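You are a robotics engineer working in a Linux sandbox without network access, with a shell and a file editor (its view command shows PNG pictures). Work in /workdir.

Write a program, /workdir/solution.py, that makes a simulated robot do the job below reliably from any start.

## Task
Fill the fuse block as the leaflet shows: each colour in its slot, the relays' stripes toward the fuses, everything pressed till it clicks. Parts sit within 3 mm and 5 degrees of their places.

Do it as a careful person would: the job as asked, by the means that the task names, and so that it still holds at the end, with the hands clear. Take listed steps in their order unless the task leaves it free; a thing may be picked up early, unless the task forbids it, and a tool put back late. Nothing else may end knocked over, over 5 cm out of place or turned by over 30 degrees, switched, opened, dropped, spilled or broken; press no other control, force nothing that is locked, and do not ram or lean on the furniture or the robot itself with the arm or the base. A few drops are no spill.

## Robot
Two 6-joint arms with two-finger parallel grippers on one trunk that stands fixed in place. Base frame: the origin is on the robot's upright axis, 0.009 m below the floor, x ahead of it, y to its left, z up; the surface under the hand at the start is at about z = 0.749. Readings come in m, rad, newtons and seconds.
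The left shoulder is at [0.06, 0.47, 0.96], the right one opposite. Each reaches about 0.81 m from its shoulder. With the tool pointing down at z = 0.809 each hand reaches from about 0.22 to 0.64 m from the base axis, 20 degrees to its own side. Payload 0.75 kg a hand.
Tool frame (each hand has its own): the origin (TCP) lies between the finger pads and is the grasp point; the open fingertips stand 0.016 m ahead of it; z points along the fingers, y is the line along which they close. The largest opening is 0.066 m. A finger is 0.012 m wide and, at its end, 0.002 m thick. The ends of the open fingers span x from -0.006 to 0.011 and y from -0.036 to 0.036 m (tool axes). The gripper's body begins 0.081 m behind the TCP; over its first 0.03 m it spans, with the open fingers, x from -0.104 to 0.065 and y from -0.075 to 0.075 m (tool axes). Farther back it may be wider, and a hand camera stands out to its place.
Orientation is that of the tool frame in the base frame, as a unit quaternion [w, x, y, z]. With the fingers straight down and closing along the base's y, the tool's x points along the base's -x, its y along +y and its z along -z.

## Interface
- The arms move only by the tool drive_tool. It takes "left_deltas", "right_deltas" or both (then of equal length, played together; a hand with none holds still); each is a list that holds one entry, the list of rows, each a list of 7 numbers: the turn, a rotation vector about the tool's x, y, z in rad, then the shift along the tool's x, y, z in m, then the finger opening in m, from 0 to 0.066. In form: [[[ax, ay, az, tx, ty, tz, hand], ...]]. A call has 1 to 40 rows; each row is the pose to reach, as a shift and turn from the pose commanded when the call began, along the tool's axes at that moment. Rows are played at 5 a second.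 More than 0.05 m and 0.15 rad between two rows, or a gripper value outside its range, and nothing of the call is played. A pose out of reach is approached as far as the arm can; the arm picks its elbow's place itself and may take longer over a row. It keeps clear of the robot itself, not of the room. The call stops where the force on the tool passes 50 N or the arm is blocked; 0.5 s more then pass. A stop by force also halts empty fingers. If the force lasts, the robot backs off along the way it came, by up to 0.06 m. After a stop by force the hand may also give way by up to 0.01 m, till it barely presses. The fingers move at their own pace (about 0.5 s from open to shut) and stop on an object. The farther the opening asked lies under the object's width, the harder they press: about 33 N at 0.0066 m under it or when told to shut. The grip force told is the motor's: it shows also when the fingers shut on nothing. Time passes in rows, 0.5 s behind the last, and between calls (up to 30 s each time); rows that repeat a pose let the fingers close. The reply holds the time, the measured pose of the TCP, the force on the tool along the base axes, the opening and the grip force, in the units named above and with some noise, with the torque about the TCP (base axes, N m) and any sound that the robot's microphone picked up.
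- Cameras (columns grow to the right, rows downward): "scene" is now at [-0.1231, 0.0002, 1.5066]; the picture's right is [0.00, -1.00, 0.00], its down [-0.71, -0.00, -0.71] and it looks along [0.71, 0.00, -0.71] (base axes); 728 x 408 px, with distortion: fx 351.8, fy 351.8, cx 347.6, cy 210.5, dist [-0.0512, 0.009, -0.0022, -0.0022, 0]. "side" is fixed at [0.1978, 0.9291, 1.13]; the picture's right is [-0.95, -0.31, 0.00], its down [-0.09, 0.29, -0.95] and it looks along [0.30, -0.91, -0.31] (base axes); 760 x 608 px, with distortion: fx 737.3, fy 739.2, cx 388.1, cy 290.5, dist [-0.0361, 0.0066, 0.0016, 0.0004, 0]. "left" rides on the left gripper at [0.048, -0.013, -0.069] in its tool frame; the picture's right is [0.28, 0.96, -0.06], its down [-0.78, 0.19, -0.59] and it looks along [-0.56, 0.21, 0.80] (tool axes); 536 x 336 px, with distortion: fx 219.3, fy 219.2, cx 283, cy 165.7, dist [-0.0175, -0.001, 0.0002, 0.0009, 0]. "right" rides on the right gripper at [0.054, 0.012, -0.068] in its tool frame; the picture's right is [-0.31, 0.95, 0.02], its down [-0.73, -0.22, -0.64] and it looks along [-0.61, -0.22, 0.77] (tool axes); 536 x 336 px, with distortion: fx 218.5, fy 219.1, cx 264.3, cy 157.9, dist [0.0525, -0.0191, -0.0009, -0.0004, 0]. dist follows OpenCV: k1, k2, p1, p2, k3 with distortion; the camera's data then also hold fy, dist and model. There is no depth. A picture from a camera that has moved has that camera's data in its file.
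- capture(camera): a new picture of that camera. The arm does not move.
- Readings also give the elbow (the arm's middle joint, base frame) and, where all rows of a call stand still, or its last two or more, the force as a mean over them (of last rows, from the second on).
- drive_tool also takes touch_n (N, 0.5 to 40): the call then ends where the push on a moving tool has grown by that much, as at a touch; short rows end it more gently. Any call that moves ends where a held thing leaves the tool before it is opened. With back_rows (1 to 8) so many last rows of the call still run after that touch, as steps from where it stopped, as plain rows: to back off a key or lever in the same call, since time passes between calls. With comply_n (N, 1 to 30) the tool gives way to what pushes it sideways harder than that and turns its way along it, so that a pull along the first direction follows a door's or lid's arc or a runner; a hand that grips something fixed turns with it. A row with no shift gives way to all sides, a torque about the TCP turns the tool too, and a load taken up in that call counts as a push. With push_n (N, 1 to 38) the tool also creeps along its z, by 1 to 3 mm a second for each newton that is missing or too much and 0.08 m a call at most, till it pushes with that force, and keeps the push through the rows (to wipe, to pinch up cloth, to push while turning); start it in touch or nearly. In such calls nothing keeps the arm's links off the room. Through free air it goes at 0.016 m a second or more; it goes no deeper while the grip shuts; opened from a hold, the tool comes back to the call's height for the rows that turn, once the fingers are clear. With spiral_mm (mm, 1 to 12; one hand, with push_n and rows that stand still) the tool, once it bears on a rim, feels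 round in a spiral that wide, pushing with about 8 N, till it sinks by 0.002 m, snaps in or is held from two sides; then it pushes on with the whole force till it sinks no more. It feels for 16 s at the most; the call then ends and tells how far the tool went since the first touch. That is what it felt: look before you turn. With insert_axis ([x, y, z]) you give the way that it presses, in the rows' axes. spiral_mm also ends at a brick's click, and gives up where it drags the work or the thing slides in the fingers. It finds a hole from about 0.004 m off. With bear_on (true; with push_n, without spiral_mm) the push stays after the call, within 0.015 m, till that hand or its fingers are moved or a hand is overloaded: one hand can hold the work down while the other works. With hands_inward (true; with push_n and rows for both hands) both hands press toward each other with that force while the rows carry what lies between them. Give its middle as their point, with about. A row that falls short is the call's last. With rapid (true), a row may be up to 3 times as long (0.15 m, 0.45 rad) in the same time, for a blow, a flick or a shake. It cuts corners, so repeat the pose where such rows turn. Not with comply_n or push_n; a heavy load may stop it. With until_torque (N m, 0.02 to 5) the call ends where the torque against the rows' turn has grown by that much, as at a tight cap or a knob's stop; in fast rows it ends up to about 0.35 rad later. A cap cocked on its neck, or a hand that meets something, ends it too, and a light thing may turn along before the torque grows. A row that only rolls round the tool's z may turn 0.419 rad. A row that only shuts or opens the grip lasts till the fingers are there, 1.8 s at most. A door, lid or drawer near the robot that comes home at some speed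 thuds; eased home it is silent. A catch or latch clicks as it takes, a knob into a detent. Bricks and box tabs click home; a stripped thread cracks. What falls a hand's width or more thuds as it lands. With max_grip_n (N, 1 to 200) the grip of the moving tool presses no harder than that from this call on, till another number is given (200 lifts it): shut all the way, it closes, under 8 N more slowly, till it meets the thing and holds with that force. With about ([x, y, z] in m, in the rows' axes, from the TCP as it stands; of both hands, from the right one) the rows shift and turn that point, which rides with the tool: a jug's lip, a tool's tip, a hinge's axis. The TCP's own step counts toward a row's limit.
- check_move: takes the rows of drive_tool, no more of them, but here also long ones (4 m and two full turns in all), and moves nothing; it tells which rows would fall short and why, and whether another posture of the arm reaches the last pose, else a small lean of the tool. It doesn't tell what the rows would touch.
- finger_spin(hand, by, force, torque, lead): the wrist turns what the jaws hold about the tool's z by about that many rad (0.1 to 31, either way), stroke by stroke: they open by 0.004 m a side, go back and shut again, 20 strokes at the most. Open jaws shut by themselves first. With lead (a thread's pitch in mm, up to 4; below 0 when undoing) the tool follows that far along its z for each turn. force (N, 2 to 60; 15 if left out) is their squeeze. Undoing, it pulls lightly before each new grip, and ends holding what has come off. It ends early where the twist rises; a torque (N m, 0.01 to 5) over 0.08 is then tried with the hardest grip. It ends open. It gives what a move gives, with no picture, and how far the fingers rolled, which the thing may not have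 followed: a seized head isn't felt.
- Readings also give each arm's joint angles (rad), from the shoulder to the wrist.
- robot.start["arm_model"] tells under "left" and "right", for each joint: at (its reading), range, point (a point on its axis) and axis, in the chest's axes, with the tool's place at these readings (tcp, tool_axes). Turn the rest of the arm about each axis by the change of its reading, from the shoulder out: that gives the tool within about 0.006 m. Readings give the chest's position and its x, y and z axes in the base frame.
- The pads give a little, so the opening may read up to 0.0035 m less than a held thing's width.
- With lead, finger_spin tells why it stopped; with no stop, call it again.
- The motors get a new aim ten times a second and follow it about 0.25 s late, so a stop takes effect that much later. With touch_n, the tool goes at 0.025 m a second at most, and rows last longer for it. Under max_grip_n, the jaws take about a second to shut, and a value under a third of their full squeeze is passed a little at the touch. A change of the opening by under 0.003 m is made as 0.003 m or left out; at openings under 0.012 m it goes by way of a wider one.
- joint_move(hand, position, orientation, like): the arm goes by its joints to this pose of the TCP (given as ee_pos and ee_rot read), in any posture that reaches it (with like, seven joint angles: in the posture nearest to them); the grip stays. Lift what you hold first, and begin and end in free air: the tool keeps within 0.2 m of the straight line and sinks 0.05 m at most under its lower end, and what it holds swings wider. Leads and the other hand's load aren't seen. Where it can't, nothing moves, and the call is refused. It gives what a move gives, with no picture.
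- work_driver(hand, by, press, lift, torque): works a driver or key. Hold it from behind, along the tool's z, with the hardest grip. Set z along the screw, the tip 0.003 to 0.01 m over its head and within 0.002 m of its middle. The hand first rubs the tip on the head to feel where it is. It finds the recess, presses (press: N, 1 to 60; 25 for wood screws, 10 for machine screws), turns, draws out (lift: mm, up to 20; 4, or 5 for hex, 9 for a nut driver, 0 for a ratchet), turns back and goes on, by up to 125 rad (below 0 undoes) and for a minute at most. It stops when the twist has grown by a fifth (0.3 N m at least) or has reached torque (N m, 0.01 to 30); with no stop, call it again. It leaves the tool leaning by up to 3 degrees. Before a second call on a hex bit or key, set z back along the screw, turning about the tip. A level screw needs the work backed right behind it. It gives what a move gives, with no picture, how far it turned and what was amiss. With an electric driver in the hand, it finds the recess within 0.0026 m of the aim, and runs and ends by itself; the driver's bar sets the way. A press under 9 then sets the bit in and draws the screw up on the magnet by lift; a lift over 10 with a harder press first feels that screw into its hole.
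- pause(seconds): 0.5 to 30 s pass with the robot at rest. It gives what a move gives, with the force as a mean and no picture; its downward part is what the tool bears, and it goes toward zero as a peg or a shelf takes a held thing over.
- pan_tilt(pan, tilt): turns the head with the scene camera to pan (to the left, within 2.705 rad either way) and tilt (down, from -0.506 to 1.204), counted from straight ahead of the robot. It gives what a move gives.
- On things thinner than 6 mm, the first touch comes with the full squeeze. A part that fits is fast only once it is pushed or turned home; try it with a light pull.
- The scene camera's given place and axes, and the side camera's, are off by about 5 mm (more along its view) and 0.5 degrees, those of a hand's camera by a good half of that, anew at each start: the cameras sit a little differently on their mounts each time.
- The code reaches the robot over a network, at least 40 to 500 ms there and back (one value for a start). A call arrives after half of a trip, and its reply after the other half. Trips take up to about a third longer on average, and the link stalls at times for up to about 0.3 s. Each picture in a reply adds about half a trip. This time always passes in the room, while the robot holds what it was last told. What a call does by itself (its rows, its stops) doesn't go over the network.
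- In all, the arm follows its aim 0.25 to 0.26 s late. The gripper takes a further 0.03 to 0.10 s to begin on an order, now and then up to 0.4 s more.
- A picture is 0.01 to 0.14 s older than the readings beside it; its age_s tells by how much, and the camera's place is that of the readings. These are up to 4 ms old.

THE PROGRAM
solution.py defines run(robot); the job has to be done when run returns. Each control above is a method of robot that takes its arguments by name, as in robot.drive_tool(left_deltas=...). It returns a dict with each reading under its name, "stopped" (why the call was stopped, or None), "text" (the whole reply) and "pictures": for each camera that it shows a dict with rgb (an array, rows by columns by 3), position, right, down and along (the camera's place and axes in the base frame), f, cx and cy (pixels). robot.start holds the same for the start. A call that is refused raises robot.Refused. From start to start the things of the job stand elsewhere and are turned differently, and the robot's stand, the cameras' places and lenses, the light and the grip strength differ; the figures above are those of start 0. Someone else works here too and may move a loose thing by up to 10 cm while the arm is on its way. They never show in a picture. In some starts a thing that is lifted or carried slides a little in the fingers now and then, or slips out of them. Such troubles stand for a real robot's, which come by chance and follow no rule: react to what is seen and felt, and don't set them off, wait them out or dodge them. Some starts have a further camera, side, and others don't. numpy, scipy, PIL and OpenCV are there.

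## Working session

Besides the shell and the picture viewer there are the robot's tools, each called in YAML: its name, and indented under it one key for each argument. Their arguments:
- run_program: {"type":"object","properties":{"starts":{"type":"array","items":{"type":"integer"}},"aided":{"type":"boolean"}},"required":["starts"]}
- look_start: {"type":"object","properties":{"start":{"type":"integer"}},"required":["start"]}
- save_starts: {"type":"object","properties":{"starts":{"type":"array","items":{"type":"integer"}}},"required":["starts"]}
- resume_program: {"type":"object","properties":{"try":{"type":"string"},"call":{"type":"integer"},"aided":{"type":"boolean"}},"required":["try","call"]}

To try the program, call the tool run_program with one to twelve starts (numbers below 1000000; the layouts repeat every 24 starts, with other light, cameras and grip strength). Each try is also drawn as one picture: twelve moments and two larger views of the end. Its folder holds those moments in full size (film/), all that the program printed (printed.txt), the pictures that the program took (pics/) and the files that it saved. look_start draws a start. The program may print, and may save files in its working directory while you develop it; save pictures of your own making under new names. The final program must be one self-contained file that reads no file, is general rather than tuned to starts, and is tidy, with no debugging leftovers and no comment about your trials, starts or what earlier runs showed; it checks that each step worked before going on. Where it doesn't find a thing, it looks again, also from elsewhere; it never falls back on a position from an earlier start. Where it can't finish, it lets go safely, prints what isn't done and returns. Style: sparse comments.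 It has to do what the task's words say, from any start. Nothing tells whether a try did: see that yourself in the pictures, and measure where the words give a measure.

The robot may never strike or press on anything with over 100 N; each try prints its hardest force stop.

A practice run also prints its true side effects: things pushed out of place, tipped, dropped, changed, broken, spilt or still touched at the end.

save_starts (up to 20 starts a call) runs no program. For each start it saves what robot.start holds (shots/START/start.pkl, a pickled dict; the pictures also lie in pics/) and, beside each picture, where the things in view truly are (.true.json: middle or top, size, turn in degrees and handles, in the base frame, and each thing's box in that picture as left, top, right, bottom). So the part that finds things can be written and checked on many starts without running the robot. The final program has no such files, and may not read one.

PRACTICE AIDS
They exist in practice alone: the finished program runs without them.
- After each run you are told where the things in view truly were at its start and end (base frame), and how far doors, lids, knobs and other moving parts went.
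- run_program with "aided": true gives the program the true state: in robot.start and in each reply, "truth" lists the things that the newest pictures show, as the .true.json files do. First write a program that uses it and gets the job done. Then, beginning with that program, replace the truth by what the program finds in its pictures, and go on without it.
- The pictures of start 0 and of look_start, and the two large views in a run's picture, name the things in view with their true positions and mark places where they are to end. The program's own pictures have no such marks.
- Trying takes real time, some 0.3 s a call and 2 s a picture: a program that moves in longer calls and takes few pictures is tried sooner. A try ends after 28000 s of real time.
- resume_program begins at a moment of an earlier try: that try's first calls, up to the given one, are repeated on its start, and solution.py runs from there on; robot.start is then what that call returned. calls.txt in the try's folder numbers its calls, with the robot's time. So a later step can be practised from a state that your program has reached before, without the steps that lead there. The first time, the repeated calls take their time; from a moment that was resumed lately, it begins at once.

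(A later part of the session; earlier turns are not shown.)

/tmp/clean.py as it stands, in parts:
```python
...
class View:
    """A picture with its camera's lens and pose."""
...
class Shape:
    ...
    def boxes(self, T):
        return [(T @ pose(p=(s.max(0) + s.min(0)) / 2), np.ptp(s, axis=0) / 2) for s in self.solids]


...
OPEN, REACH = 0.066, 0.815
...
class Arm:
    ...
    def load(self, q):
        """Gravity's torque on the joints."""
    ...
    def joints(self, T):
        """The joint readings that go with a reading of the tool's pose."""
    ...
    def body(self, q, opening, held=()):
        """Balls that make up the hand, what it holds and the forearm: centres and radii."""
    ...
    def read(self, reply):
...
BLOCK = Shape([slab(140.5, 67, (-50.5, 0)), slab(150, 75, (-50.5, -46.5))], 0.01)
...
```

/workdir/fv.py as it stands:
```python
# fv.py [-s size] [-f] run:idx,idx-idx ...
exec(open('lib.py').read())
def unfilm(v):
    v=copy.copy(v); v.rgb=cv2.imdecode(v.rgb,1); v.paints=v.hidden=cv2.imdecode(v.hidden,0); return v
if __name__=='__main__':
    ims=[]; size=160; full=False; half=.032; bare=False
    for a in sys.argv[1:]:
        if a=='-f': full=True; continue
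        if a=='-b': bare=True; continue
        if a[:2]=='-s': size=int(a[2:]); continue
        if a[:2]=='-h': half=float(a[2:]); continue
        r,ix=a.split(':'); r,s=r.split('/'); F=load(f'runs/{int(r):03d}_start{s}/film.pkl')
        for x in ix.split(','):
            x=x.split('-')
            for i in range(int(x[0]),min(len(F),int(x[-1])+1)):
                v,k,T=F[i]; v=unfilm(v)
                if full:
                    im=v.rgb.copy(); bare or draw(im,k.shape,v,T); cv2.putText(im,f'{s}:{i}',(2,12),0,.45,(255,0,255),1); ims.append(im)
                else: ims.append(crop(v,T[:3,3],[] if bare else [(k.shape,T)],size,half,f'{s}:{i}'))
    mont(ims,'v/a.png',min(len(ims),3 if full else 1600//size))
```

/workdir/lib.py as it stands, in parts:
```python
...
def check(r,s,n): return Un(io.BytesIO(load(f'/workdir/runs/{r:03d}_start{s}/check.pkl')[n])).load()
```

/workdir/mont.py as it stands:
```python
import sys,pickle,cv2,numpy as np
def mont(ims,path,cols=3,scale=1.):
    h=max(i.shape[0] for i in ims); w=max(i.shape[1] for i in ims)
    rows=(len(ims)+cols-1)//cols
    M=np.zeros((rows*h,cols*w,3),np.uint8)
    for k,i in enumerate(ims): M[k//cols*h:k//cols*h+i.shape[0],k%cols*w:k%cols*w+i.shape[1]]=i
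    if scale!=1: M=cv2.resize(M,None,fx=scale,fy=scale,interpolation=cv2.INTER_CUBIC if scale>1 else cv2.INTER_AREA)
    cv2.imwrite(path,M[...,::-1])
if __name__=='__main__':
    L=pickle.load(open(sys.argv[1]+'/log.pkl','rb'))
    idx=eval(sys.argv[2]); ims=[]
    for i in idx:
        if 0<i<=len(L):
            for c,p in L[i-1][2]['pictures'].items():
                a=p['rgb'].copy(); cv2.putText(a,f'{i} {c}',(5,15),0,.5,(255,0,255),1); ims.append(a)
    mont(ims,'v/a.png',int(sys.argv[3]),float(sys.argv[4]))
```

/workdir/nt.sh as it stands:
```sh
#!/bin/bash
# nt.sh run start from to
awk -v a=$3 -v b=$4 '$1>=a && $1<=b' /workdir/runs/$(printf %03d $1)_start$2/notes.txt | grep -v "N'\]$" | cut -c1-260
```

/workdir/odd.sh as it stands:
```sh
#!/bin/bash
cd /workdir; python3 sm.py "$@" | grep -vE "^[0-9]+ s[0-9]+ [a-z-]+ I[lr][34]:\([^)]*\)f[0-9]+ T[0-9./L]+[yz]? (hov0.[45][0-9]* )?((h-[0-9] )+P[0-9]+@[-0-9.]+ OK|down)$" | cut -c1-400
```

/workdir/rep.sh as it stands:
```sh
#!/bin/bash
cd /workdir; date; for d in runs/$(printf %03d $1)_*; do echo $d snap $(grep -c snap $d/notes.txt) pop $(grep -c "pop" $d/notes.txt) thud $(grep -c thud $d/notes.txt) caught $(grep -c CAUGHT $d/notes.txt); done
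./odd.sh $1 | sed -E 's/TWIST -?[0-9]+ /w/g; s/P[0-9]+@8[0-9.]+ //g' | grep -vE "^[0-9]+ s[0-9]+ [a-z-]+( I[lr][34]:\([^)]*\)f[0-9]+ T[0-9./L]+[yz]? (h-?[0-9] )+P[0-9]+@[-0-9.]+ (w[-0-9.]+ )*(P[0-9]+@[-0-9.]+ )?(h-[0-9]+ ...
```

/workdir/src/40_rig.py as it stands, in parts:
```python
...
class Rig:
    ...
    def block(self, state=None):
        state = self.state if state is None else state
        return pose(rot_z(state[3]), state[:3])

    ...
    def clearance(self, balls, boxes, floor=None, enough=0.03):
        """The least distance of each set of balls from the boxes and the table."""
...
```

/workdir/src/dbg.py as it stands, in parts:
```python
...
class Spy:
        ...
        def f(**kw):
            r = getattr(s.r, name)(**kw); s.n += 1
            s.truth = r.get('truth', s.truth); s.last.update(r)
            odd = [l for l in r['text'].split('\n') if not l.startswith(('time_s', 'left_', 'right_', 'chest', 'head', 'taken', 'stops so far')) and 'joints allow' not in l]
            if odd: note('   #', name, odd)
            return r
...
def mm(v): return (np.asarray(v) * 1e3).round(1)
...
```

run_program:
  starts: [1039,1041,1044,1045,1046,1047]

```text
start 1039: the program ran to its end; ended at 1717 s after 850 calls; force stops 0; side effects: none; picture: runs/060_start1039/film.png
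truly, at the start (base frame, m): fuse block middle [0.501, 0.124, 0.778], turned -86.0 degrees; cube relay middle [0.724, -0.182, 0.758], turned 177.0 degrees; cube relay middle [0.369, 0.399, 0.766], turned -155.0 degrees; cube relay middle [0.439, 0.439, 0.773], turned -126.0 degrees; cube relay middle [0.403, 0.374, 0.766], turned 75.0 degrees; cube relay middle [0.638, -0.191, 0.758], turned -62.0 degrees; flasher can middle [0.643, -0.258, 0.759], turned 149.0 degrees; blade fuse middle [0.461, 0.486, 0.751], turned -175.0 degrees; blade fuse middle [0.346, 0.188, 0.749], turned -30.0 degrees; blade fuse middle [0.565, -0.191, 0.765], turned 114.0 degrees; blade fuse middle [0.593, 0.371, 0.749], turned -116.0 degrees; blade fuse middle [0.463, 0.55, 0.749], turned 136.0 degrees; blade fuse middle [0.27, 0.319, 0.749], turned 136.0 degrees; blade fuse middle [0.491, -0.14, 0.771], turned -85.0 degrees; blade fuse middle [0.535, -0.137, 0.771], turned -85.0 degrees; blade fuse middle [0.541, 0.478, 0.753], turned -175.0 degrees
truly, at the end (base frame, m): fuse block middle [0.492, 0.127, 0.778], turned -90.0 degrees; cube relay middle [0.532, 0.15, 0.802], turned -88.0 degrees; cube relay middle [0.531, 0.195, 0.802], turned -90.0 degrees; cube relay middle [0.532, 0.105, 0.802], turned -91.0 degrees; cube relay middle [0.531, 0.24, 0.802], turned -90.0 degrees; cube relay middle [0.533, 0.06, 0.802], turned -90.0 degrees; flasher can middle [0.533, 0.015, 0.805], turned -90.0 degrees; blade fuse middle [0.485, 0.24, 0.8], turned 90.0 degrees; blade fuse middle [0.487, 0.015, 0.799], turned 90.0 degrees; blade fuse middle [0.451, 0.059, 0.799], turned 90.0 degrees; blade fuse middle [0.486, 0.105, 0.799], turned 90.0 degrees; blade fuse middle [0.449, 0.195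, 0.8], turned 90.0 degrees; blade fuse middle [0.485, 0.195, 0.799], turned 90.0 degrees; blade fuse middle [0.449, 0.24, 0.8], turned -90.0 degrees; blade fuse middle [0.487, 0.059, 0.8], turned -90.0 degrees; blade fuse middle [0.45, 0.149, 0.799], turned 90.0 degrees
18 of 18 parts are seated.
steps 25

start 1041: the program ran to its end; ended at 1428 s after 843 calls; force stops 0; side effects: none; picture: runs/060_start1041/film.png
truly, at the start (base frame, m): fuse block middle [0.537, -0.084, 0.779], turned -108.0 degrees; cube relay middle [0.404, -0.411, 0.767], turned -115.0 degrees; cube relay middle [0.475, -0.358, 0.774], turned -120.0 degrees; cube relay middle [0.502, -0.31, 0.774], turned -120.0 degrees; cube relay middle [0.634, -0.334, 0.759], turned -173.0 degrees; cube relay middle [0.563, -0.285, 0.759], turned -177.0 degrees; flasher can middle [0.447, -0.486, 0.76], turned -157.0 degrees; blade fuse middle [0.407, 0.025, 0.75], turned -23.0 degrees; blade fuse middle [0.676, 0.334, 0.75], turned -84.0 degrees; blade fuse middle [0.573, 0.102, 0.75], turned -19.0 degrees; blade fuse middle [0.541, 0.377, 0.75], turned 81.0 degrees; blade fuse middle [0.442, 0.121, 0.75], turned -52.0 degrees; blade fuse middle [0.394, 0.293, 0.75], turned 26.0 degrees; blade fuse middle [0.58, 0.216, 0.772], turned -109.0 degrees; blade fuse middle [0.622, 0.202, 0.772], turned -109.0 degrees; blade fuse middle [0.566, 0.262, 0.77], turned 61.0 degrees
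truly, at the end (base frame, m): fuse block middle [0.537, -0.084, 0.779], turned -108.0 degrees; cube relay middle [0.582, -0.075, 0.803], turned -108.0 degrees; cube relay middle [0.554, -0.161, 0.803], turned -108.0 degrees; cube relay middle [0.61, 0.01, 0.803], turned -108.0 degrees; cube relay middle [0.568, -0.118, 0.803], turned -109.0 degrees; cube relay middle [0.596, -0.033, 0.803], turned -108.0 degrees; flasher can middle [0.54, -0.204, 0.806], turned -108.0 degrees; blade fuse middle [0.49, -0.093, 0.801], turned 72.0 degrees; blade fuse middle [0.552, -0.018, 0.801], turned 72.0 degrees; blade fuse middle [0.476, -0.136, 0.801], turned 72.0 degrees; blade fuse middle [0.524, -0.104, 0.801], turned 72.0 degrees; blade fuse middle [0.51, -0.147, 0.801], turned 72.0 degrees; blade fuse middle [0.496, -0.19, 0.801], turned 72.0 degrees; blade fuse middle [0.532, 0.036, 0.801], turned -108.0 degrees; blade fuse middle [0.518, -0.007, 0.801], turned -108.0 degrees; blade fuse middle [0.504, -0.05, 0.801], turned 72.0 degrees
A step failed: the grip missed
18 of 18 parts are seated.
steps 27

start 1044: the program ran to its end; ended at 1429 s after 775 calls; force stops 0; side effects: none; picture: runs/060_start1044/film.png
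truly, at the start (base frame, m): fuse block middle [0.489, 0.005, 0.778], turned -85.0 degrees; cube relay middle [0.412, -0.3, 0.758], turned -162.0 degrees; cube relay middle [0.422, 0.26, 0.766], turned -142.0 degrees; cube relay middle [0.458, 0.352, 0.772], turned -137.0 degrees; cube relay middle [0.385, -0.111, 0.758], turned -171.0 degrees; cube relay middle [0.698, -0.295, 0.758], turned -58.0 degrees; flasher can middle [0.548, -0.371, 0.759], turned 37.0 degrees; blade fuse middle [0.599, 0.239, 0.748], turned 123.0 degrees; blade fuse middle [0.631, 0.393, 0.748], turned -16.0 degrees; blade fuse middle [0.471, 0.423, 0.748], turned -6.0 degrees; blade fuse middle [0.321, 0.247, 0.748], turned -34.0 degrees; blade fuse middle [0.443, 0.186, 0.748], turned -102.0 degrees; blade fuse middle [0.328, 0.066, 0.748], turned 24.0 degrees; blade fuse middle [0.514, -0.261, 0.771], turned -75.0 degrees; blade fuse middle [0.53, -0.241, 0.762], turned 105.0 degrees; blade fuse middle [0.289, 0.346, 0.748], turned -122.0 degrees
truly, at the end (base frame, m): fuse block middle [0.489, 0.005, 0.778], turned -85.0 degrees; cube relay middle [0.527, 0.03, 0.802], turned -86.0 degrees; cube relay middle [0.534, -0.06, 0.802], turned -86.0 degrees; cube relay middle [0.52, 0.12, 0.802], turned -87.0 degrees; cube relay middle [0.53, -0.015, 0.802], turned -84.0 degrees; cube relay middle [0.523, 0.075, 0.802], turned -85.0 degrees; flasher can middle [0.538, -0.104, 0.805], turned -83.0 degrees; blade fuse middle [0.474, 0.117, 0.799], turned 95.0 degrees; blade fuse middle [0.477, 0.072, 0.799], turned 95.0 degrees; blade fuse middle [0.481, 0.027, 0.799], turned 95.0 degrees; blade fuse middle [0.445, 0.024, 0.799], turned 95.0 degrees; blade fuse middle [0.441, 0.069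, 0.799], turned 95.0 degrees; blade fuse middle [0.492, -0.108, 0.799], turned 95.0 degrees; blade fuse middle [0.485, -0.018, 0.799], turned -85.0 degrees; blade fuse middle [0.488, -0.063, 0.799], turned -85.0 degrees; blade fuse middle [0.438, 0.114, 0.799], turned 95.0 degrees
18 of 18 parts are seated.
steps 24

start 1045: the program ran to its end; ended at 1358 s after 809 calls; force stops 0; side effects: none; picture: runs/060_start1045/film.png
truly, at the start (base frame, m): fuse block middle [0.542, 0.064, 0.776], turned -85.0 degrees; cube relay middle [0.653, -0.368, 0.756], turned -44.0 degrees; cube relay middle [0.55, -0.206, 0.771], turned -50.0 degrees; cube relay middle [0.545, -0.151, 0.771], turned -137.0 degrees; cube relay middle [0.403, -0.21, 0.756], turned 14.0 degrees; cube relay middle [0.687, -0.236, 0.756], turned 146.0 degrees; flasher can middle [0.424, -0.159, 0.757], turned -106.0 degrees; blade fuse middle [0.381, 0.393, 0.753], turned -147.0 degrees; blade fuse middle [0.441, 0.411, 0.746], turned 112.0 degrees; blade fuse middle [0.6, 0.423, 0.746], turned -77.0 degrees; blade fuse middle [0.331, 0.214, 0.746], turned -171.0 degrees; blade fuse middle [0.428, -0.001, 0.746], turned -171.0 degrees; blade fuse middle [0.447, 0.252, 0.76], turned 97.0 degrees; blade fuse middle [0.461, 0.312, 0.769], turned -83.0 degrees; blade fuse middle [0.505, 0.317, 0.769], turned -83.0 degrees; blade fuse middle [0.689, 0.375, 0.746], turned -110.0 degrees
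truly, at the end (base frame, m): fuse block middle [0.542, 0.064, 0.776], turned -85.0 degrees; cube relay middle [0.58, 0.09, 0.8], turned -84.0 degrees; cube relay middle [0.587, 0.0, 0.8], turned -85.0 degrees; cube relay middle [0.584, 0.045, 0.8], turned -84.0 degrees; cube relay middle [0.572, 0.179, 0.8], turned -85.0 degrees; cube relay middle [0.576, 0.134, 0.8], turned -86.0 degrees; flasher can middle [0.592, -0.045, 0.803], turned -88.0 degrees; blade fuse middle [0.502, 0.038, 0.797], turned 95.0 degrees; blade fuse middle [0.546, -0.049, 0.797], turned 95.0 degrees; blade fuse middle [0.506, -0.007, 0.797], turned 95.0 degrees; blade fuse middle [0.49, 0.172, 0.797], turned 95.0 degrees; blade fuse middle [0.494, 0.127, 0.797], turned 95.0 degrees; blade fuse middle [0.53, 0.131, 0.797], turned 95.0 degrees; blade fuse middle [0.498, 0.083, 0.797], turned -85.0 degrees; blade fuse middle [0.542, -0.004, 0.798], turned -85.0 degrees; blade fuse middle [0.538, 0.041, 0.797], turned 95.0 degrees
18 of 18 parts are seated.
steps 25

start 1046: the program ran to its end; ended at 2203 s after 1148 calls; force stops 0; side effects: none; picture: runs/060_start1046/film.png
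truly, at the start (base frame, m): fuse block middle [0.579, -0.075, 0.766], turned -89.0 degrees; cube relay middle [0.679, -0.411, 0.746], turned 129.0 degrees; cube relay middle [0.541, -0.333, 0.76], turned 149.0 degrees; cube relay middle [0.537, -0.278, 0.76], turned -86.0 degrees; cube relay middle [0.671, -0.332, 0.746], turned 52.0 degrees; cube relay middle [0.454, -0.317, 0.754], turned -178.0 degrees; flasher can middle [0.405, -0.233, 0.747], turned -3.0 degrees; blade fuse middle [0.712, 0.216, 0.736], turned 180.0 degrees; blade fuse middle [0.687, 0.354, 0.736], turned 100.0 degrees; blade fuse middle [0.459, 0.39, 0.736], turned 86.0 degrees; blade fuse middle [0.731, 0.282, 0.736], turned -135.0 degrees; blade fuse middle [0.365, 0.017, 0.736], turned -55.0 degrees; blade fuse middle [0.484, 0.113, 0.739], turned 0.0 degrees; blade fuse middle [0.526, 0.214, 0.759], turned -84.0 degrees; blade fuse middle [0.57, 0.219, 0.759], turned -84.0 degrees; blade fuse middle [0.544, 0.411, 0.736], turned 162.0 degrees
truly, at the end (base frame, m): fuse block middle [0.578, -0.075, 0.766], turned -89.0 degrees; cube relay middle [0.616, 0.038, 0.79], turned -89.0 degrees; cube relay middle [0.617, -0.007, 0.789], turned -89.0 degrees; cube relay middle [0.618, -0.052, 0.789], turned -89.0 degrees; cube relay middle [0.619, -0.097, 0.79], turned -89.0 degrees; cube relay middle [0.62, -0.142, 0.789], turned -90.0 degrees; flasher can middle [0.621, -0.187, 0.793], turned -89.0 degrees; blade fuse middle [0.537, -0.099, 0.787], turned 91.0 degrees; blade fuse middle [0.575, -0.188, 0.787], turned 91.0 degrees; blade fuse middle [0.572, -0.053, 0.787], turned 91.0 degrees; blade fuse middle [0.536, -0.054, 0.787], turned 91.0 degrees; blade fuse middle [0.574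, -0.143, 0.787], turned 91.0 degrees; blade fuse middle [0.571, -0.008, 0.787], turned 91.0 degrees; blade fuse middle [0.534, 0.037, 0.787], turned -89.0 degrees; blade fuse middle [0.535, -0.008, 0.787], turned -89.0 degrees; blade fuse middle [0.573, -0.098, 0.787], turned 91.0 degrees
A step failed: the part slipped out
A step failed: the part slipped out
A step failed: the part slipped out
18 of 18 parts are seated.
steps 36

start 1047: the program ran to its end; ended at 2174 s after 946 calls; force stops 0; side effects: none; picture: runs/060_start1047/film.png
truly, at the start (base frame, m): fuse block middle [0.503, 0.088, 0.778], turned -91.0 degrees; cube relay middle [0.374, 0.026, 0.758], turned 168.0 degrees; cube relay middle [0.483, -0.128, 0.772], turned -89.0 degrees; cube relay middle [0.484, -0.183, 0.772], turned 39.0 degrees; cube relay middle [0.365, -0.186, 0.758], turned -9.0 degrees; cube relay middle [0.369, -0.081, 0.758], turned 49.0 degrees; flasher can middle [0.608, -0.174, 0.759], turned -134.0 degrees; blade fuse middle [0.535, 0.52, 0.748], turned 175.0 degrees; blade fuse middle [0.436, 0.251, 0.753], turned -65.0 degrees; blade fuse middle [0.462, 0.454, 0.751], turned -159.0 degrees; blade fuse middle [0.333, 0.439, 0.748], turned 77.0 degrees; blade fuse middle [0.616, 0.44, 0.748], turned 102.0 degrees; blade fuse middle [0.696, 0.419, 0.748], turned -16.0 degrees; blade fuse middle [0.447, 0.356, 0.771], turned -81.0 degrees; blade fuse middle [0.491, 0.363, 0.771], turned -79.0 degrees; blade fuse middle [0.364, 0.304, 0.748], turned -69.0 degrees
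truly, at the end (base frame, m): fuse block middle [0.503, 0.087, 0.778], turned -91.0 degrees; cube relay middle [0.545, 0.199, 0.801], turned -91.0 degrees; cube relay middle [0.542, 0.019, 0.801], turned -91.0 degrees; cube relay middle [0.544, 0.109, 0.801], turned -91.0 degrees; cube relay middle [0.543, 0.064, 0.801], turned -91.0 degrees; cube relay middle [0.544, 0.154, 0.801], turned -89.0 degrees; flasher can middle [0.541, -0.026, 0.804], turned -91.0 degrees; blade fuse middle [0.461, 0.066, 0.799], turned 89.0 degrees; blade fuse middle [0.495, -0.025, 0.799], turned 89.0 degrees; blade fuse middle [0.46, 0.021, 0.799], turned 89.0 degrees; blade fuse middle [0.463, 0.201, 0.799], turned 89.0 degrees; blade fuse middle [0.462, 0.156, 0.799], turned 89.0 degrees; blade fuse middle [0.498, 0.155, 0.799], turned 89.0 degrees; blade fuse middle [0.497, 0.065, 0.799], turned -91.0 degrees; blade fuse middle [0.496, 0.02, 0.799], turned -91.0 degrees; blade fuse middle [0.462, 0.111, 0.799], turned 89.0 degrees
18 of 18 parts are seated.
steps 29
```

```bash
cd /workdir && ./rep.sh 60 | cut -c1-260; grep -n -e calibrate -e outline -e MOVED runs/060_start1039/notes.txt | cut -c1-120; head -14 runs/060_start1039/calls.txt
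```

```text
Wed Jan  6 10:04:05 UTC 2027
runs/060_start1039 snap 18 pop 0 thud 0 caught 0
runs/060_start1041 snap 18 pop 0 thud 0 caught 0
runs/060_start1044 snap 18 pop 0 thud 0 caught 0
runs/060_start1045 snap 18 pop 0 thud 0 caught 0
runs/060_start1046 snap 18 pop 0 thud 0 caught 0
runs/060_start1047 snap 18 pop 0 thud 0 caught 0
## runs/060_start1039 837 1695.8 ==== seat 0 relay black cpu 366 wall 2677 rss 470
193 s2 bla-relay Ir3:(0.73,-0.18,t90,w0.87)f27 T19.0/46/120/L19 held0.29f31 down
344 s11 gre-fuse tight way -10.1 Il3:(0.28,0.32,t90,w0.90)f61 T1.5/49/41 h3 h2 h2 h0 FAILED h3 h0 h0 h-0 FAILED h4 h2 h2 h1 FAILED h3 h0 h0 h0 FAILED TROUBLE the part would not go in down
## runs/060_start1041 828 1399.2 ==== seat 0 relay black cpu 340 wall 2150 rss 456
700 s16 ora-fuse Il3:(0.57,0.10,t90,w0.90)f137 T14.7/7/90/L7z TROUBLE the grip missed
## runs/060_start1044 760 1399.2 ==== seat 0 relay black cpu 328 wall 2122 rss 446
371 s8 ora-fuse Il5:(0.47,0.42,t90,w0.92)f65 T1.7/30/60 h-2 h-4 P27@-0.0 OK
## runs/060_start1045 794 1328.7 ==== seat 0 relay black cpu 324 wall 2077 rss 461
509 s8 ora-fuse Il5:(0.51,0.26,t0,w0.95)f97 T0.7/20/20y h-3 h-4 P27@-0.9 OK
## runs/060_start1046 1133 2172.9 ==== seat 0 relay black cpu 559 wall 3128 rss 501
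116 s1 whi-relay Ir3:(0.54,-0.34,t0,w0.94)f7 T11.0/38/38 h-2 h-2 w8.8 w5.6 P33@5.7 h-6 TAMP 0.79 f15 TAMPED False [1. 1.9 3. ] TAMP 0.49 f16 TAMPED True [0.4 0.9 2.2] OK
448 s8 ora-fuse Il5:(0.47,0.39,t90,w0.36)f77 stock stock
493 s8 ora-fuse Ir5:(0.27,-0.00,t90,w0.92)f87 T1.8/49/41 h-2 h-3 P33@-1.2 OK
584 s10 red-fuse Ir5:(0.36,0.01,t90,w0.92)f108 T2.0/49/41 h-2 h-3 P33@-0.3 OK
621 s11 gre-fuse Il3:(0.70,0.35,t90,w0.84)f117 T11.5/48/121z # drive_tool ['stopped in row 7 (left hand): the held thing left the tool; the commanded pose is now the measured one'] TROUBLE the part slipped out
638 s11 gre-fuse Il3:(0.69,0.34,t90,w0.86)f121 T12.5/32/112z TROUBLE the part slipped out
655 s11 gre-fuse Ir3:green-fuse(0.27,-0.00,t90,w0.86)>Nonef125 stock stock
677 s11 gre-fuse stock
724 s11 gre-fuse Il3:(0.69,0.34,t90,w0.85)f128 T13.5/48/122z TROUBLE the part slipped out
739 s11 gre-fuse Ir3:green-fuse(0.27,0.00,t90,w0.85)>Nonef132 stock stock
760 s11 gre-fuse Il3:(0.71,0.22,t90,w0.87)f135 stock
932 s14 yel-fuse Il5:(0.73,0.28,t90,w0.88)f164 T9.8/46/44 down
1070 s16 ora-fuse Ir5:(0.27,-0.00,t90,w0.89)f196 T2.7/30/60 h-3 P33@-1.0 OK
## runs/060_start1047 931 2136.6 ==== seat 0 relay black cpu 488 wall 3209 rss 510
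224 s2 bla-relay Il3:black-relay(0.27,0.00,t90,w0.96)>Nonef32 stock stock
265 s2 bla-relay Il3:(0.27,-0.06,t90,w0.86)f40 T0.5/56/34 h2 h2 h-2 w7.3 w6.8 h-6 TAMP 0.79 f48 TAMPED True [0.3 1. 0.6] OK
861 s12 yel-fuse Il3:(0.35,0.43,t90,w0.83)f170 T2.7/36/54 b0 h-3 h-6 P27@0.1 OK
2:7 10.3 outline 0.78 [ 489.4  123.9   -0.1   -0.     0.  1633.5]
3:9 19.2 calibrate left 22 5.0
4:11 30.8 calibrate left 30 5.6
5:13 45.7 calibrate left 27 1.2
6:15 52.3 calibrate left 28 0.7
7:17 55.7 calibrate left 24 1.1
8:19 59.6 calibrate left 29 3.2
9:44 101.3 calibrate right 23 7.2
10:46 113.5 calibrate right 33 2.1
11:48 123.5 calibrate right 31 1.7
12:50 126.2 calibrate right 29 0.4
13:52 132.8 calibrate right 20 3.5
14:54 136.2 calibrate right 34 0.5
1 2.0 s drive_tool
2 3.0 s joint_move
3 6.7 s drive_tool
4 7.7 s joint_move
5 9.1 s pan_tilt
6 10.3 s pause
7 10.7 s capture
8 19.2 s drive_tool
9 19.5 s capture
10 30.8 s drive_tool
11 31.1 s capture
12 45.7 s drive_tool
13 46.0 s capture
14 52.3 s drive_tool
```

```bash
cd /workdir && grep -n "  block " runs/060_start1039/notes.txt | awk '{print}' | cut -c1-90 | head -70; ./nt.sh 60 1039 344 440 | cut -c1-170 | head -70
```

```text
30:98 242.9   block 24 1.2 [ 0.1  0.  -0.1 -1. ]
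32:100 245.8   block 24 0.5 [-0.2  0.2 -0.   0. ]
71:148 360.6   block 7 6.1 [-0.1 -0.7 -0.  -2. ]
73:150 363.3   block 5 3.3 [-0.2 -0.1  0.  -0.6]
97:177 437.0   block 18 2.2 [-0.3 -0.4 -0.1 -0.6]
99:179 439.7   block 15 1.1 [-0.  -0.1 -0.1  0.4]
159:253 620.7   block 3 1.4 [ 0.3  0.4  0.  -5. ]
161:255 623.4   block 3 0.8 [-0.  -0.1  0.  -2.7]
188:285 681.8   block 11 3.2 [ 0.2  0.4 -0.1  8.3]
190:287 684.6   block 8 0.2 [-0.1  0.2 -0.  -0.2]
233:330 753.9   block 4 0.2 [ 0.1  0.  -0.   0.4]
235:332 756.5   block 4 0.9 [-0.4  0.2 -0.  -0.8]
262:360 805.0   block 5 2.7 [ 0.4 -0.5  0.  -1.1]
264:362 807.9   block 9 0.7 [ 0.1  0.1  0.  -1.1]
274:372 833.6   block 8 0.6 [-0.5 -0.   0.  -1.6]
276:374 836.3   block 7 0.8 [-0.   0.   0.   1.3]
287:385 863.5   block 6 2.9 [ -3.3   1.1  -0.  -22.8]
289:387 866.2   block 9 0.8 [ 0.2  0.1  0.  -0.5]
300:398 893.4   block 8 1.2 [ -1.8   0.6   0.  -13.9]
302:400 896.1   block 9 0.7 [-0.   0.4  0.   0.6]
330:432 968.3   block 5 4.1 [ -2.9   1.2  -0.  -21.6]
332:434 971.1   block 7 1.0 [-0.2  0.3  0.  -0.8]
357:463 1021.9   block 13 0.7 [-0.2 -0.3  0.  -0.6]
359:465 1024.7   block 10 2.6 [-0.2  0.1  0.1  0.8]
386:496 1088.6   block 7 1.7 [ 0.2 -0.2  0.   0.5]
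388:498 1091.2   block 6 1.9 [-0.2 -0.  -0.   1.5]
431:551 1193.9   block 5 2.7 [ 0.2  0.  -0.   3. ]
433:553 1196.7   block 7 3.6 [-0.3 -0.3  0.  -5.7]
459:582 1248.6   block 7 3.1 [ 0.   0.1 -0.  -1.6]
461:584 1251.2   block 9 1.7 [-0.   0.1 -0.   0.6]
487:613 1300.3   block 7 0.3 [ 0.1 -0.2 -0.  -1.1]
489:615 1302.9   block 8 0.9 [-0.1  0.3 -0.   0.7]
514:644 1356.5   block 9 2.0 [ 0.4 -0.   0.1  5.7]
516:646 1359.3   block 10 1.9 [-0.1  0.3  0.1 -2.7]
541:674 1406.6   block 11 1.1 [-0.1  0.1  0.1 -1.2]
543:676 1409.4   block 9 5.4 [-0.  -0.1  0.1  0.6]
570:707 1461.6   block 8 3.1 [-0.3 -0.3  0.  -0.9]
572:709 1464.2   block 7 2.7 [0.3 0.2 0.  0. ]
600:740 1515.7   block 11 2.3 [-0.1 -0.2  0.  -0.4]
602:742 1518.3   block 12 0.3 [ 0.   0.1  0.  -0. ]
642:792 1612.2   block 11 0.9 [ 0.1 -0.3  0.  -0.7]
644:794 1614.8   block 5 0.4 [-0.1  0.3  0.  -1.2]
670:823 1675.9   block 8 0.5 [ 0.1 -0.1  0.   1.4]
672:825 1678.6   block 6 0.6 [ 0.   0.1 -0.   1.3]
344 773.9     withdraw [-0.1 -0.1 -0.1] [-2.3, 2.4, -4.4] 0.1
344 773.9 SEATED 0
344 773.9 ==== seat 11 fuse green cpu 268 wall 1281 rss 307
344 773.9  plan 1.5 1.5 0 green-fuse(0.28,0.32,t90,w0.92)
348 782.0     tight way -10.1
350 785.3  inspect left 3 green-fuse(0.28,0.32,t90,w0.92) -> green-fuse(0.28,0.32,t90,w0.90) [-0.3  0.1 -0.2] 0.35 126 f61 f62 f63
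350 785.3  take 1.5 tilt 49 41 lean 0  [0. 3. 2.] 29.2 42.2
352 790.9   hover 0.88 [-0.4 -0.5 -0.6] f64
353 793.1     settle [ 0.5 -0.3  0.4]
354 795.1     settle [ 0.7 -0.1 -3. ]
355 796.4     settle [ 0.5 -0.1 -2.1]
356 797.6   shut -1.2 [ 2.4 -0.1  1.8  2.5 13.6 -3.8]
358 799.8   held 0.86 [-0.3  0.  -0.1] [ 0.   0.2 -0. ] f65
360 805.0     wide 0.35 0.84 [  -0.2   -0.6    4.1 -112.1   -0.2    1. ]
360 805.0   held 0.84 [ 3.1  0.2 -2.7] [ 0.   6.4 -0. ] f66
360 805.0   block 5 2.7 [ 0.4 -0.5  0.  -1.1]
362 807.9   held 0.64 [ 0.1  0.5 -0.1] [-0.  -0.   0.1] f67
362 807.9   block 9 0.7 [ 0.1  0.1  0.  -1.1]
363 810.2     settle [ 0.1  0.4 -0.6]
364 812.0     settle [ 0.2  0.5 -3.1]
365 813.4     settle [ 0.   0.7 -1.9]
366 815.9   height 3.0 [-0.8 -0.4] False
367 820.7   height 2.0 [-1.  -0.9] False
368 825.5   height 1.8 [-1.  -0.9] False
369 830.3   height 0.3 [-1.2 -1.4] False
369 830.3   FAILED
372 833.6   held 0.79 [-0.1  0.7 -0.4] [-0.  -0.   0.1] f68
372 833.6   block 8 0.6 [-0.5 -0.   0.  -1.6]
374 836.3   held 0.66 [ 0.   0.  -0.2] [-0.  -0.1  0. ] f69
374 836.3   block 7 0.8 [-0.   0.   0.   1.3]
375 838.5     settle [-0.4  0.4 -0.9]
376 840.3     settle [-0.7  1.  -3.9]
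377 841.9     settle [-0.4  1.  -2.4]
378 843.3     settle [-0.2  0.9 -1.6]
379 845.9   height 2.9 [-1.8 -0.9] False
380 850.7   height 0.4 [-1.7 -0.6] False
381 855.5   height 0.3 [-1.7 -0.5] False
382 860.3   height -0.0 [-1.5  0.4] False
382 860.3   FAILED
385 863.5   held 0.71 [0.2 0.2 0. ] [0.  0.2 0. ] f70
385 863.5   block 6 2.9 [ -3.3   1.1  -0.  -22.8]
387 866.2   held 0.6 [ 0.  -0.6  0.1] [-0.  0.  0.] f71
387 866.2   block 9 0.8 [ 0.2  0.1  0.  -0.5]
388 868.2     settle [ 0.7  0.2 -1. ]
389 870.0     settle [ 0.8  1.4 -3.7]
390 871.6     settle [ 0.9  1.5 -2.5]
391 873.0     settle [ 1.1  1.5 -1.6]
392 875.7   height 3.5 [-1.6 -0. ] False
393 880.5   height 2.2 [-1.4 -0. ] False
394 885.4   height 2.0 [-1.6 -0.9] False
395 890.2   height 0.7 [-1.4 -0.8] False
395 890.2   FAILED
398 893.4   held 0.65 [-0.1  0.5 -0.5] [-0.  -0.1  0. ] f72
398 893.4   block 8 1.2 [ -1.8   0.6   0.  -13.9]
400 896.1   held 0.65 [ 0.1 -0.1 -0.2] [-0.  -0.1  0. ] f73
400 896.1   block 9 0.7 [-0.   0.4  0.   0.6]
401 898.3     settle [-1.7  0.3 -1.4]
402 899.5     settle [-0.4 -0.2 -0.7]
403 901.5     settle [-0.7  0.7 -4.6]
404 903.1     settle [-0.7  1.1 -2.3]
405 904.5     settle [-0.2  1.  -1.5]
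406 907.1   height 3.0 [-1.8 -1.1] False
407 911.9   height 0.5 [-2.  -0.8] False
408 916.7   height 0.5 [-1.9 -0.7] False
409 921.5   height 0.3 [-1.5  0.3] False
409 921.5   FAILED
410 923.4 TROUBLE the part would not go in
412 929.0     settle [-0.4 -0.1  0.1]
413 930.8   down [ 1.3 -1.6  1.5]
414 932.0   release 12.0 [27.5 27.5 27.5 27.5 27.5 27.5 27.5 27.5 27.5]
```

```bash
cd /workdir && cat > t.py <<'E'
exec(open('lib.py').read())
from PIL import Image
def pic(f):
    p=json.load(open(f[:-4]+'.json')); p['rgb']=np.array(Image.open(f).convert('RGB')); return p
C=load('runs/060_start1039/check.pkl'); print(sorted(C))
job=check(60,1039,sorted(C)[0]); job=job[0] if isinstance(job,tuple) else job
rig=job.rig; arm=rig.arms[0]
np.set_printoptions(precision=3,suppress=True,linewidth=200)
print(rig.state[:10]); print(arm.error); print(rig.arms[1].error)
C=load('runs/059_start1039/check.pkl'); j2=check(59,1039,sorted(C)[0]); j2=j2[0] if isinstance(j2,tuple) else j2
print(j2.rig.state[:10]); print(j2.rig.arms[0].error)
for run in (59,60):
    qs=[arm.joints(View(pic(f)).given@inv(arm.mount)) for f in sorted(glob.glob(f'runs/0{run}_start1039/pics/0[0-2]?_left.png'))[1:7]]
    for a,b in zip(qs,qs[1:]):
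        path=np.linspace(a,b,30); r=rig.clearance(arm.body(path,OPEN),BLOCK.boxes(rig.block()),0,0.2)
        print(run,a,b,mm(r.min()),r.argmin())
E
python3 t.py
```

```text
[82, 111, 131, 162, 193, 216, 236, 270, 314, 344, 416, 446, 479, 512, 533, 566, 597, 627, 658, 690, 723, 754, 774, 808, 837]
[ 0.504  0.124  0.794 -1.501  0.002 -0.006  0.009  0.007 -0.001 -0.   ]
[ 0.02  -0.007 -0.005 -0.054 -0.019 -0.017  0.002 -0.    -0.001  0.007  0.    -0.    -0.001 -0.001 -0.001  0.002  0.01  -0.001  0.     0.001  0.001]
[ 0.01   0.007 -0.006 -0.037 -0.004  0.062 -0.004  0.    -0.004  0.003  0.002  0.003 -0.001  0.001  0.    -0.003 -0.004 -0.    -0.001  0.001  0.   ]
[ 0.547  0.127  0.794 -1.474  0.002 -0.005  0.01   0.01  -0.002 -0.005]
[ 0.022 -0.005 -0.002 -0.056 -0.02  -0.019  0.001  0.001 -0.002  0.007  0.    -0.    -0.001 -0.    -0.001 -0.001  0.009 -0.002  0.006  0.004  0.002]
59 [0.441 0.656 1.126 0.353 1.403 1.417] [ 0.664  0.298  2.221 -2.671  0.279 -0.301] 48.1 29
59 [ 0.664  0.298  2.221 -2.671  0.279 -0.301] [0.487 0.398 2.158 2.543 0.366 0.479] 3.6 6
59 [0.487 0.398 2.158 2.543 0.366 0.479] [ 0.62   0.357  1.841 -0.083  0.459 -2.886] 17.2 7
59 [ 0.62   0.357  1.841 -0.083  0.459 -2.886] [ 0.545  0.911  0.811  0.067  1.442 -2.825] 41.1 29
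59 [ 0.545  0.911  0.811  0.067  1.442 -2.825] [ 0.976  0.637  1.705 -1.302  1.024 -0.936] 12.9 11
60 [0.448 0.749 0.958 0.329 1.559 1.204] [ 0.664  0.296  2.221 -2.646  0.274 -0.321] 48.1 29
60 [ 0.664  0.296  2.221 -2.646  0.274 -0.321] [0.49  0.386 2.176 2.534 0.354 0.475] 3.5 6
60 [0.49  0.386 2.176 2.534 0.354 0.475] [ 0.623  0.343  1.858 -0.1    0.452 -2.885] 17.2 8
60 [ 0.623  0.343  1.858 -0.1    0.452 -2.885] [ 0.573  0.962  0.714  0.107  1.652 -2.794] 43.1 26
60 [ 0.573  0.962  0.714  0.107  1.652 -2.794] [ 1.079  0.595  1.791 -1.27   1.08  -0.863] 12.0 11
```

```bash
cd /workdir && python3 fv.py -s400 -h.05 60/1039:65-70
```

```text
(no output)
```

View /workdir/v/a.png

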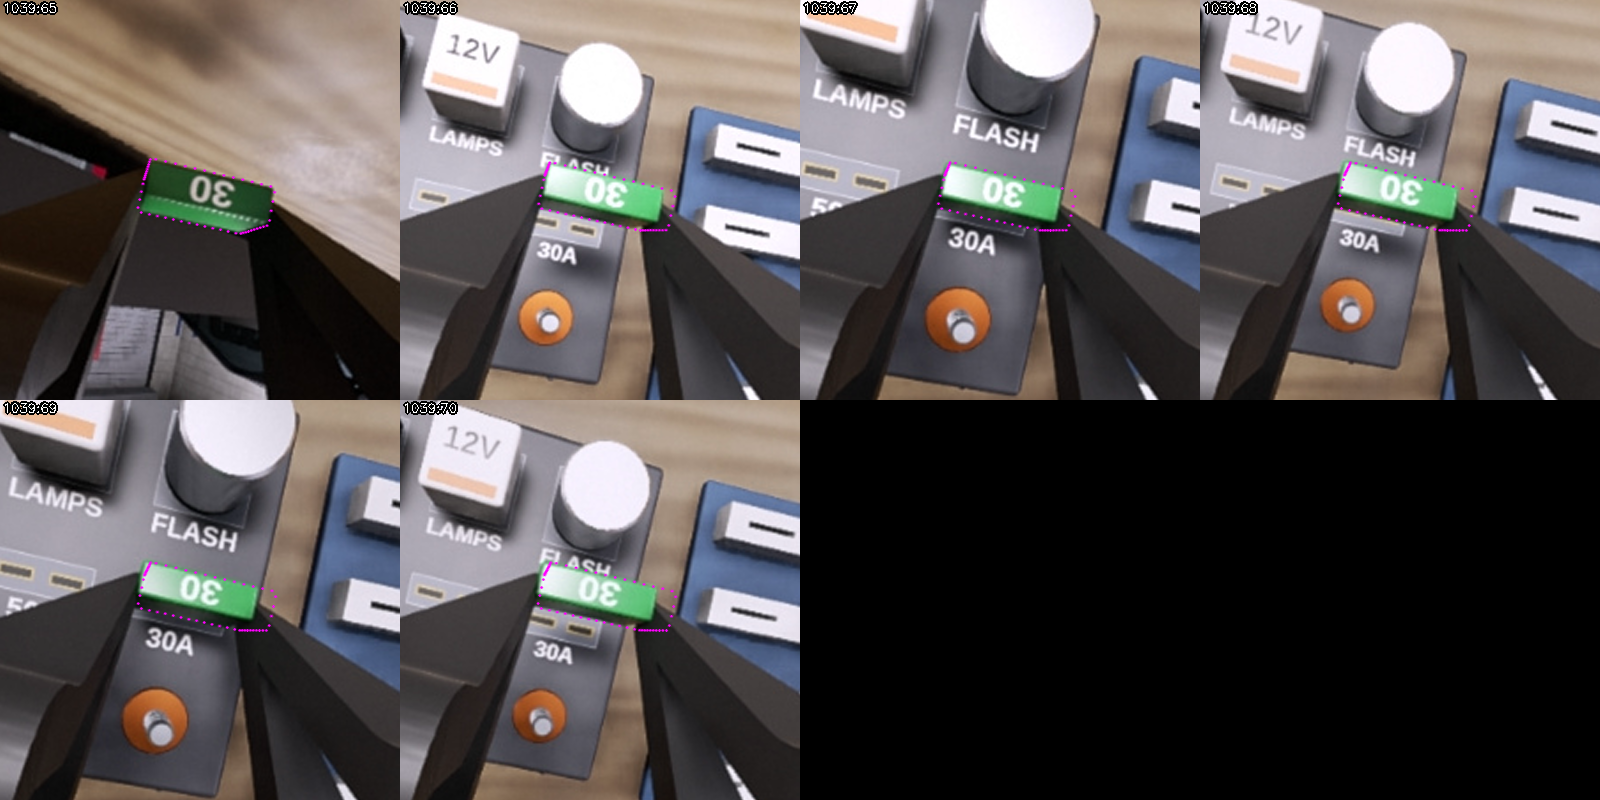

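```bash
cd /workdir && mkdir -p old/v46 && cp src/*.py old/v46/ && python3 final.py solution.py; cp solution.py old/clean_v46.py; wc -l solution.py; grep -n -i -E "note\(|film\(|pickle|open\(|checkpoint|traceback|describe|debug|truth|start [0-9]|trial|TODO" solution.py; awk 'length>135' solution.py | wc -l; grep -n "#" solution.py | cut -c1-170; sed -n 1,104p solution.py
```

```text
once: ['run']
attrs never read: set()
unused tamp {'cost'}
2299 lines; longest 142
2298 solution.py
5
25:# ---------------------------------------------------------------- geometry
209:# ---------------------------------------------------------------- fitting shapes to pictures
365:# ---------------------------------------------------------------- the arms
373:# Spread of an arm's unknown errors: joint zeros, camera mount, base, elbow axis, wrist axis.
381:# A finger's sections: z, least and most x, inner and outer y.
649:# ---------------------------------------------------------------- the block
773:# ---------------------------------------------------------------- the robot in its room
797:        # The block's place and turn, then the errors of the scene camera and of each arm.
970:        if but and but.kind is FUSE and but.share < 0.6:  # it shows only in part, so a tray may lie on it
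1022:        bent = good & (q[:, 2] > 0.65 + 3 * abs(arm.error[4]))  # a stretched arm's readings are the least true
1079:# ---------------------------------------------------------------- the trays
1106:# ---------------------------------------------------------------- the loose parts
1379:# ---------------------------------------------------------------- the leaflet
1428:# ---------------------------------------------------------------- choosing grips and stopovers
1436:# The tool's poses in a part's frame; the plain ones are a few that stand for all.
1582:        blind = askew or self.kind is CAN and part.T[2, 2] > 0.8  # a standing can hides its blades
1632:# ---------------------------------------------------------------- handling a part
1637:ENGAGED = 0.0068  # a part that stands higher than this has not found its slots
1638:SLID = -0.0045  # one that seems to stand lower has slid in the fingers
1872:            if height > travel + 0.011:  # the seat is taken, by something that has to be looked at
1950:    # The harder the push, the deeper the part has to stand, lest the tips slide off it.
1962:# ---------------------------------------------------------------- the job
1974:        self.idle = 0  # steps since a part was last picked up
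2002:        # The leaflet's steps go row by row; within a row, the awkward seats come first.
"""Fills the fuse block as its leaflet shows."""
import collections
import contextlib
import copy
import functools
import itertools
import re
import time

import cv2
import numpy as np
from numpy.linalg import inv
from PIL import Image, ImageDraw, ImageFont
from scipy import ndimage
from scipy.optimize import least_squares, linear_sum_assignment
from scipy.spatial import ConvexHull
from scipy.spatial.transform import Rotation

UP = np.array([0., 0., 1.])
DEG = np.pi / 180
MM = 0.001
AREA = np.array([[0.18, -0.66], [0.84, 0.66]])


# ---------------------------------------------------------------- geometry

def spin(axis, angle):
    i, j = (axis + 1) % 3, (axis + 2) % 3
    R = np.zeros(np.shape(angle) + (3, 3))
    R[..., axis, axis] = 1
    R[..., i, i] = R[..., j, j] = np.cos(angle)
    R[..., j, i], R[..., i, j] = np.sin(angle), -np.sin(angle)
    return R


rot_x, rot_y, rot_z = (functools.partial(spin, axis) for axis in range(3))


def rot(vector):
    return cv2.Rodrigues(np.array(vector, float))[0]


def turn_of(R):
    return Rotation.from_matrix(R).as_rotvec()


def pose(R=np.eye(3), p=(0, 0, 0)):
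    T = np.zeros(np.broadcast_shapes(np.shape(R)[:-2], np.shape(p)[:-1]) + (4, 4))
    T[..., :3, :3], T[..., :3, 3], T[..., 3, 3] = R, p, 1
    return T


def nudge(x):
    return pose(rot(x[3:6]), x[:3])


def gap(A, B):
    """The nudge that takes pose A to pose B."""
    D = inv(A) @ B
    return np.r_[D[:3, 3], turn_of(D[:3, :3])]


def shifted(T, by):
    return pose(T[..., :3, :3], T[..., :3, 3] + by)


def apply(T, points):
    offset = T[..., :3, 3] if np.ndim(points) == 1 else T[..., None, :3, 3]
    return np.asarray(points) @ T[..., :3, :3].swapaxes(-1, -2) + offset


def norm(v):
    return np.linalg.norm(v, axis=-1)


def unit(v):
    return v / (norm(v)[..., None] + 1e-12)


def wrap(a):
    return (a + np.pi) % (2 * np.pi) - np.pi


def heading(v):
    return np.arctan2(v[..., 1], v[..., 0])


def ramp(x, low, high):
    return np.clip((x - low) / (high - low), 0, 1)


def grid(*axes):
    return np.stack(np.meshgrid(*axes, indexing="ij"), -1).reshape(-1, len(axes))


def jacobian(f, n, step=1e-5):
    f0 = f(np.zeros(n))
    return f0, np.stack([(f(e) - f0) / step for e in np.eye(n) * step], -1)


class View:
    """A picture with its camera's lens and pose."""
    _rays = {}
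```

```bash
cd /workdir && sed -n '/^# -* the job/,$p' solution.py | tail -95; python3 -c "
import importlib.util,sys
s=importlib.util.spec_from_file_location('s','solution.py'); m=importlib.util.module_from_spec(s); s.loader.exec_module(m); print(m.run)"; python3 -m pyflakes solution.py 2>&1 | head
```

```text
                break
        else:
            part, route = self.choose(seat)
        if (not part or part.worth < SURE and self.idle % 5 == 0
                or part.checked and np.isinf(route.start(part).cost) and not route.hindrance(part)):
            return self.search(seat)
        take = route.start(part)
        part = self.inspect(take.arm if np.isfinite(take.cost) else rig.nearest_arm(part.T[:3, 3]), part)
        self.sort_fuses()
        if not part or not self.suits(part, seat):
            return
        if self.offset(part, seat) is not None and not part.failed:
            rig.parts.remove(part)
            part.failed.append(np.eye(4))
            return self.finish_seat(part, seat, False)
        take = route.start(part)
        hindrance = take.cost > AWKWARD and route.hindrance(part)
        if hindrance and len(hindrance.failed) < 2:
            return self.clear_away(hindrance)
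        slides = part.kind is not CAN and part.worth > 0.65 and part.T[2, 3] < rig.state[2]
        if slides and (take.cost > HOPELESS or len(part.failed) > 3) and self.idle % 4:
            return drag(rig, part)
        self.tried[seat].append(take)
        self.move(route, part, True)

    def let_go(self):
        """Puts back whatever is still in a hand."""
        for arm in self.rig.arms:
            for _ in range(2):
                with contextlib.suppress(Trouble, self.rig.robot.Refused):
                    if arm.hold:
                        arm.hold.set_down(arm.hold.part.T)
            if arm.hold:
                arm.hold.leave(arm.hold.part.T)
                arm.jaws(OPEN)

    def attempt(self, step, *arguments):
        """Runs a step; if it fails, frees the hands and returns False."""
        try:
            step(*arguments)
            return True
        except Exception as trouble:
            print(f"A step failed: {trouble}")
            self.let_go()
            return False

    def fill(self, seats):
        self.searches.clear()
        for seat in seats:
            self.idle = 0
            for _ in range(STEPS):
                if seat in self.rig.seated or self.searches[seat] > SEARCHES or time.time() > self.deadline:
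                    break
                self.attempt(self.advance, seat)
                self.attempt(self.secure)

    def check(self):
        """Looks over the filled seats, and reopens those whose part stands proud or is gone."""
        rig, views = self.rig, []
        for x, side in itertools.product((-0.09, 0, 0.09), (0.2, 0.9)):
            point = apply(rig.block(), [x, 0, 0.02])
            view = rig.look_at(rig.nearest_arm(point), point, 0.15, UP - side * rig.block()[:3, 1])
            if view and rig.see_block(view):
                views.append(view)
        for seat in list(rig.seated):
            kind, home = rig.seated.pop(seat)
            place, boxes = rig.block() @ home, rig.fixtures()
            shown = [view for view in views if view.shows(view.project(apply(place, kind.core))).mean() > 0.6]
            (_, flush), *raised = (refine(kind.body, shown, shifted(place, UP * height), [0.001, 0.001, 0.003] + [0.004] * 3,
                                          boxes, (3, 2, 2), 0.0003) for height in (0, 0.004, 0.008))
            T, share = max(raised, key=lambda fit: fit[1])
            if len(shown) > 1 and share > max(0.55, flush + 0.1) and T[2, 3] - place[2, 3] > 0.003:
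                rig.parts.append(Part(kind, T, share, shown, boxes))
                rig.parts[-1].colour = self.colours[seat]
            elif len(shown) < 2 or flush > 0.43:
                rig.seated[seat] = kind, home

    def work(self):
        for row in (0, 0, 1, 1, 2, 2):
            self.fill(self.order[6 * row:6 * row + 6])
        for _ in range(2):
            self.attempt(self.check)
            if not self.open_seats():
                break
            self.fill(self.order)


def run(robot):
    job = Job(robot)
    if any(job.attempt(job.set_up) for _ in range(3)):
        job.work()
    job.attempt(job.rig.use, None)
    for seat in job.open_seats():
        print(f"Not done: the {SOCKETS[seat].name} in row {seat // 6 + 1}, place {seat % 6 + 1}.")
    print(f"{len(job.rig.seated)} of {len(SEATS)} parts are seated.")
<function run at 0x7f576cad1940>
python3.13: No module named pyflakes
```

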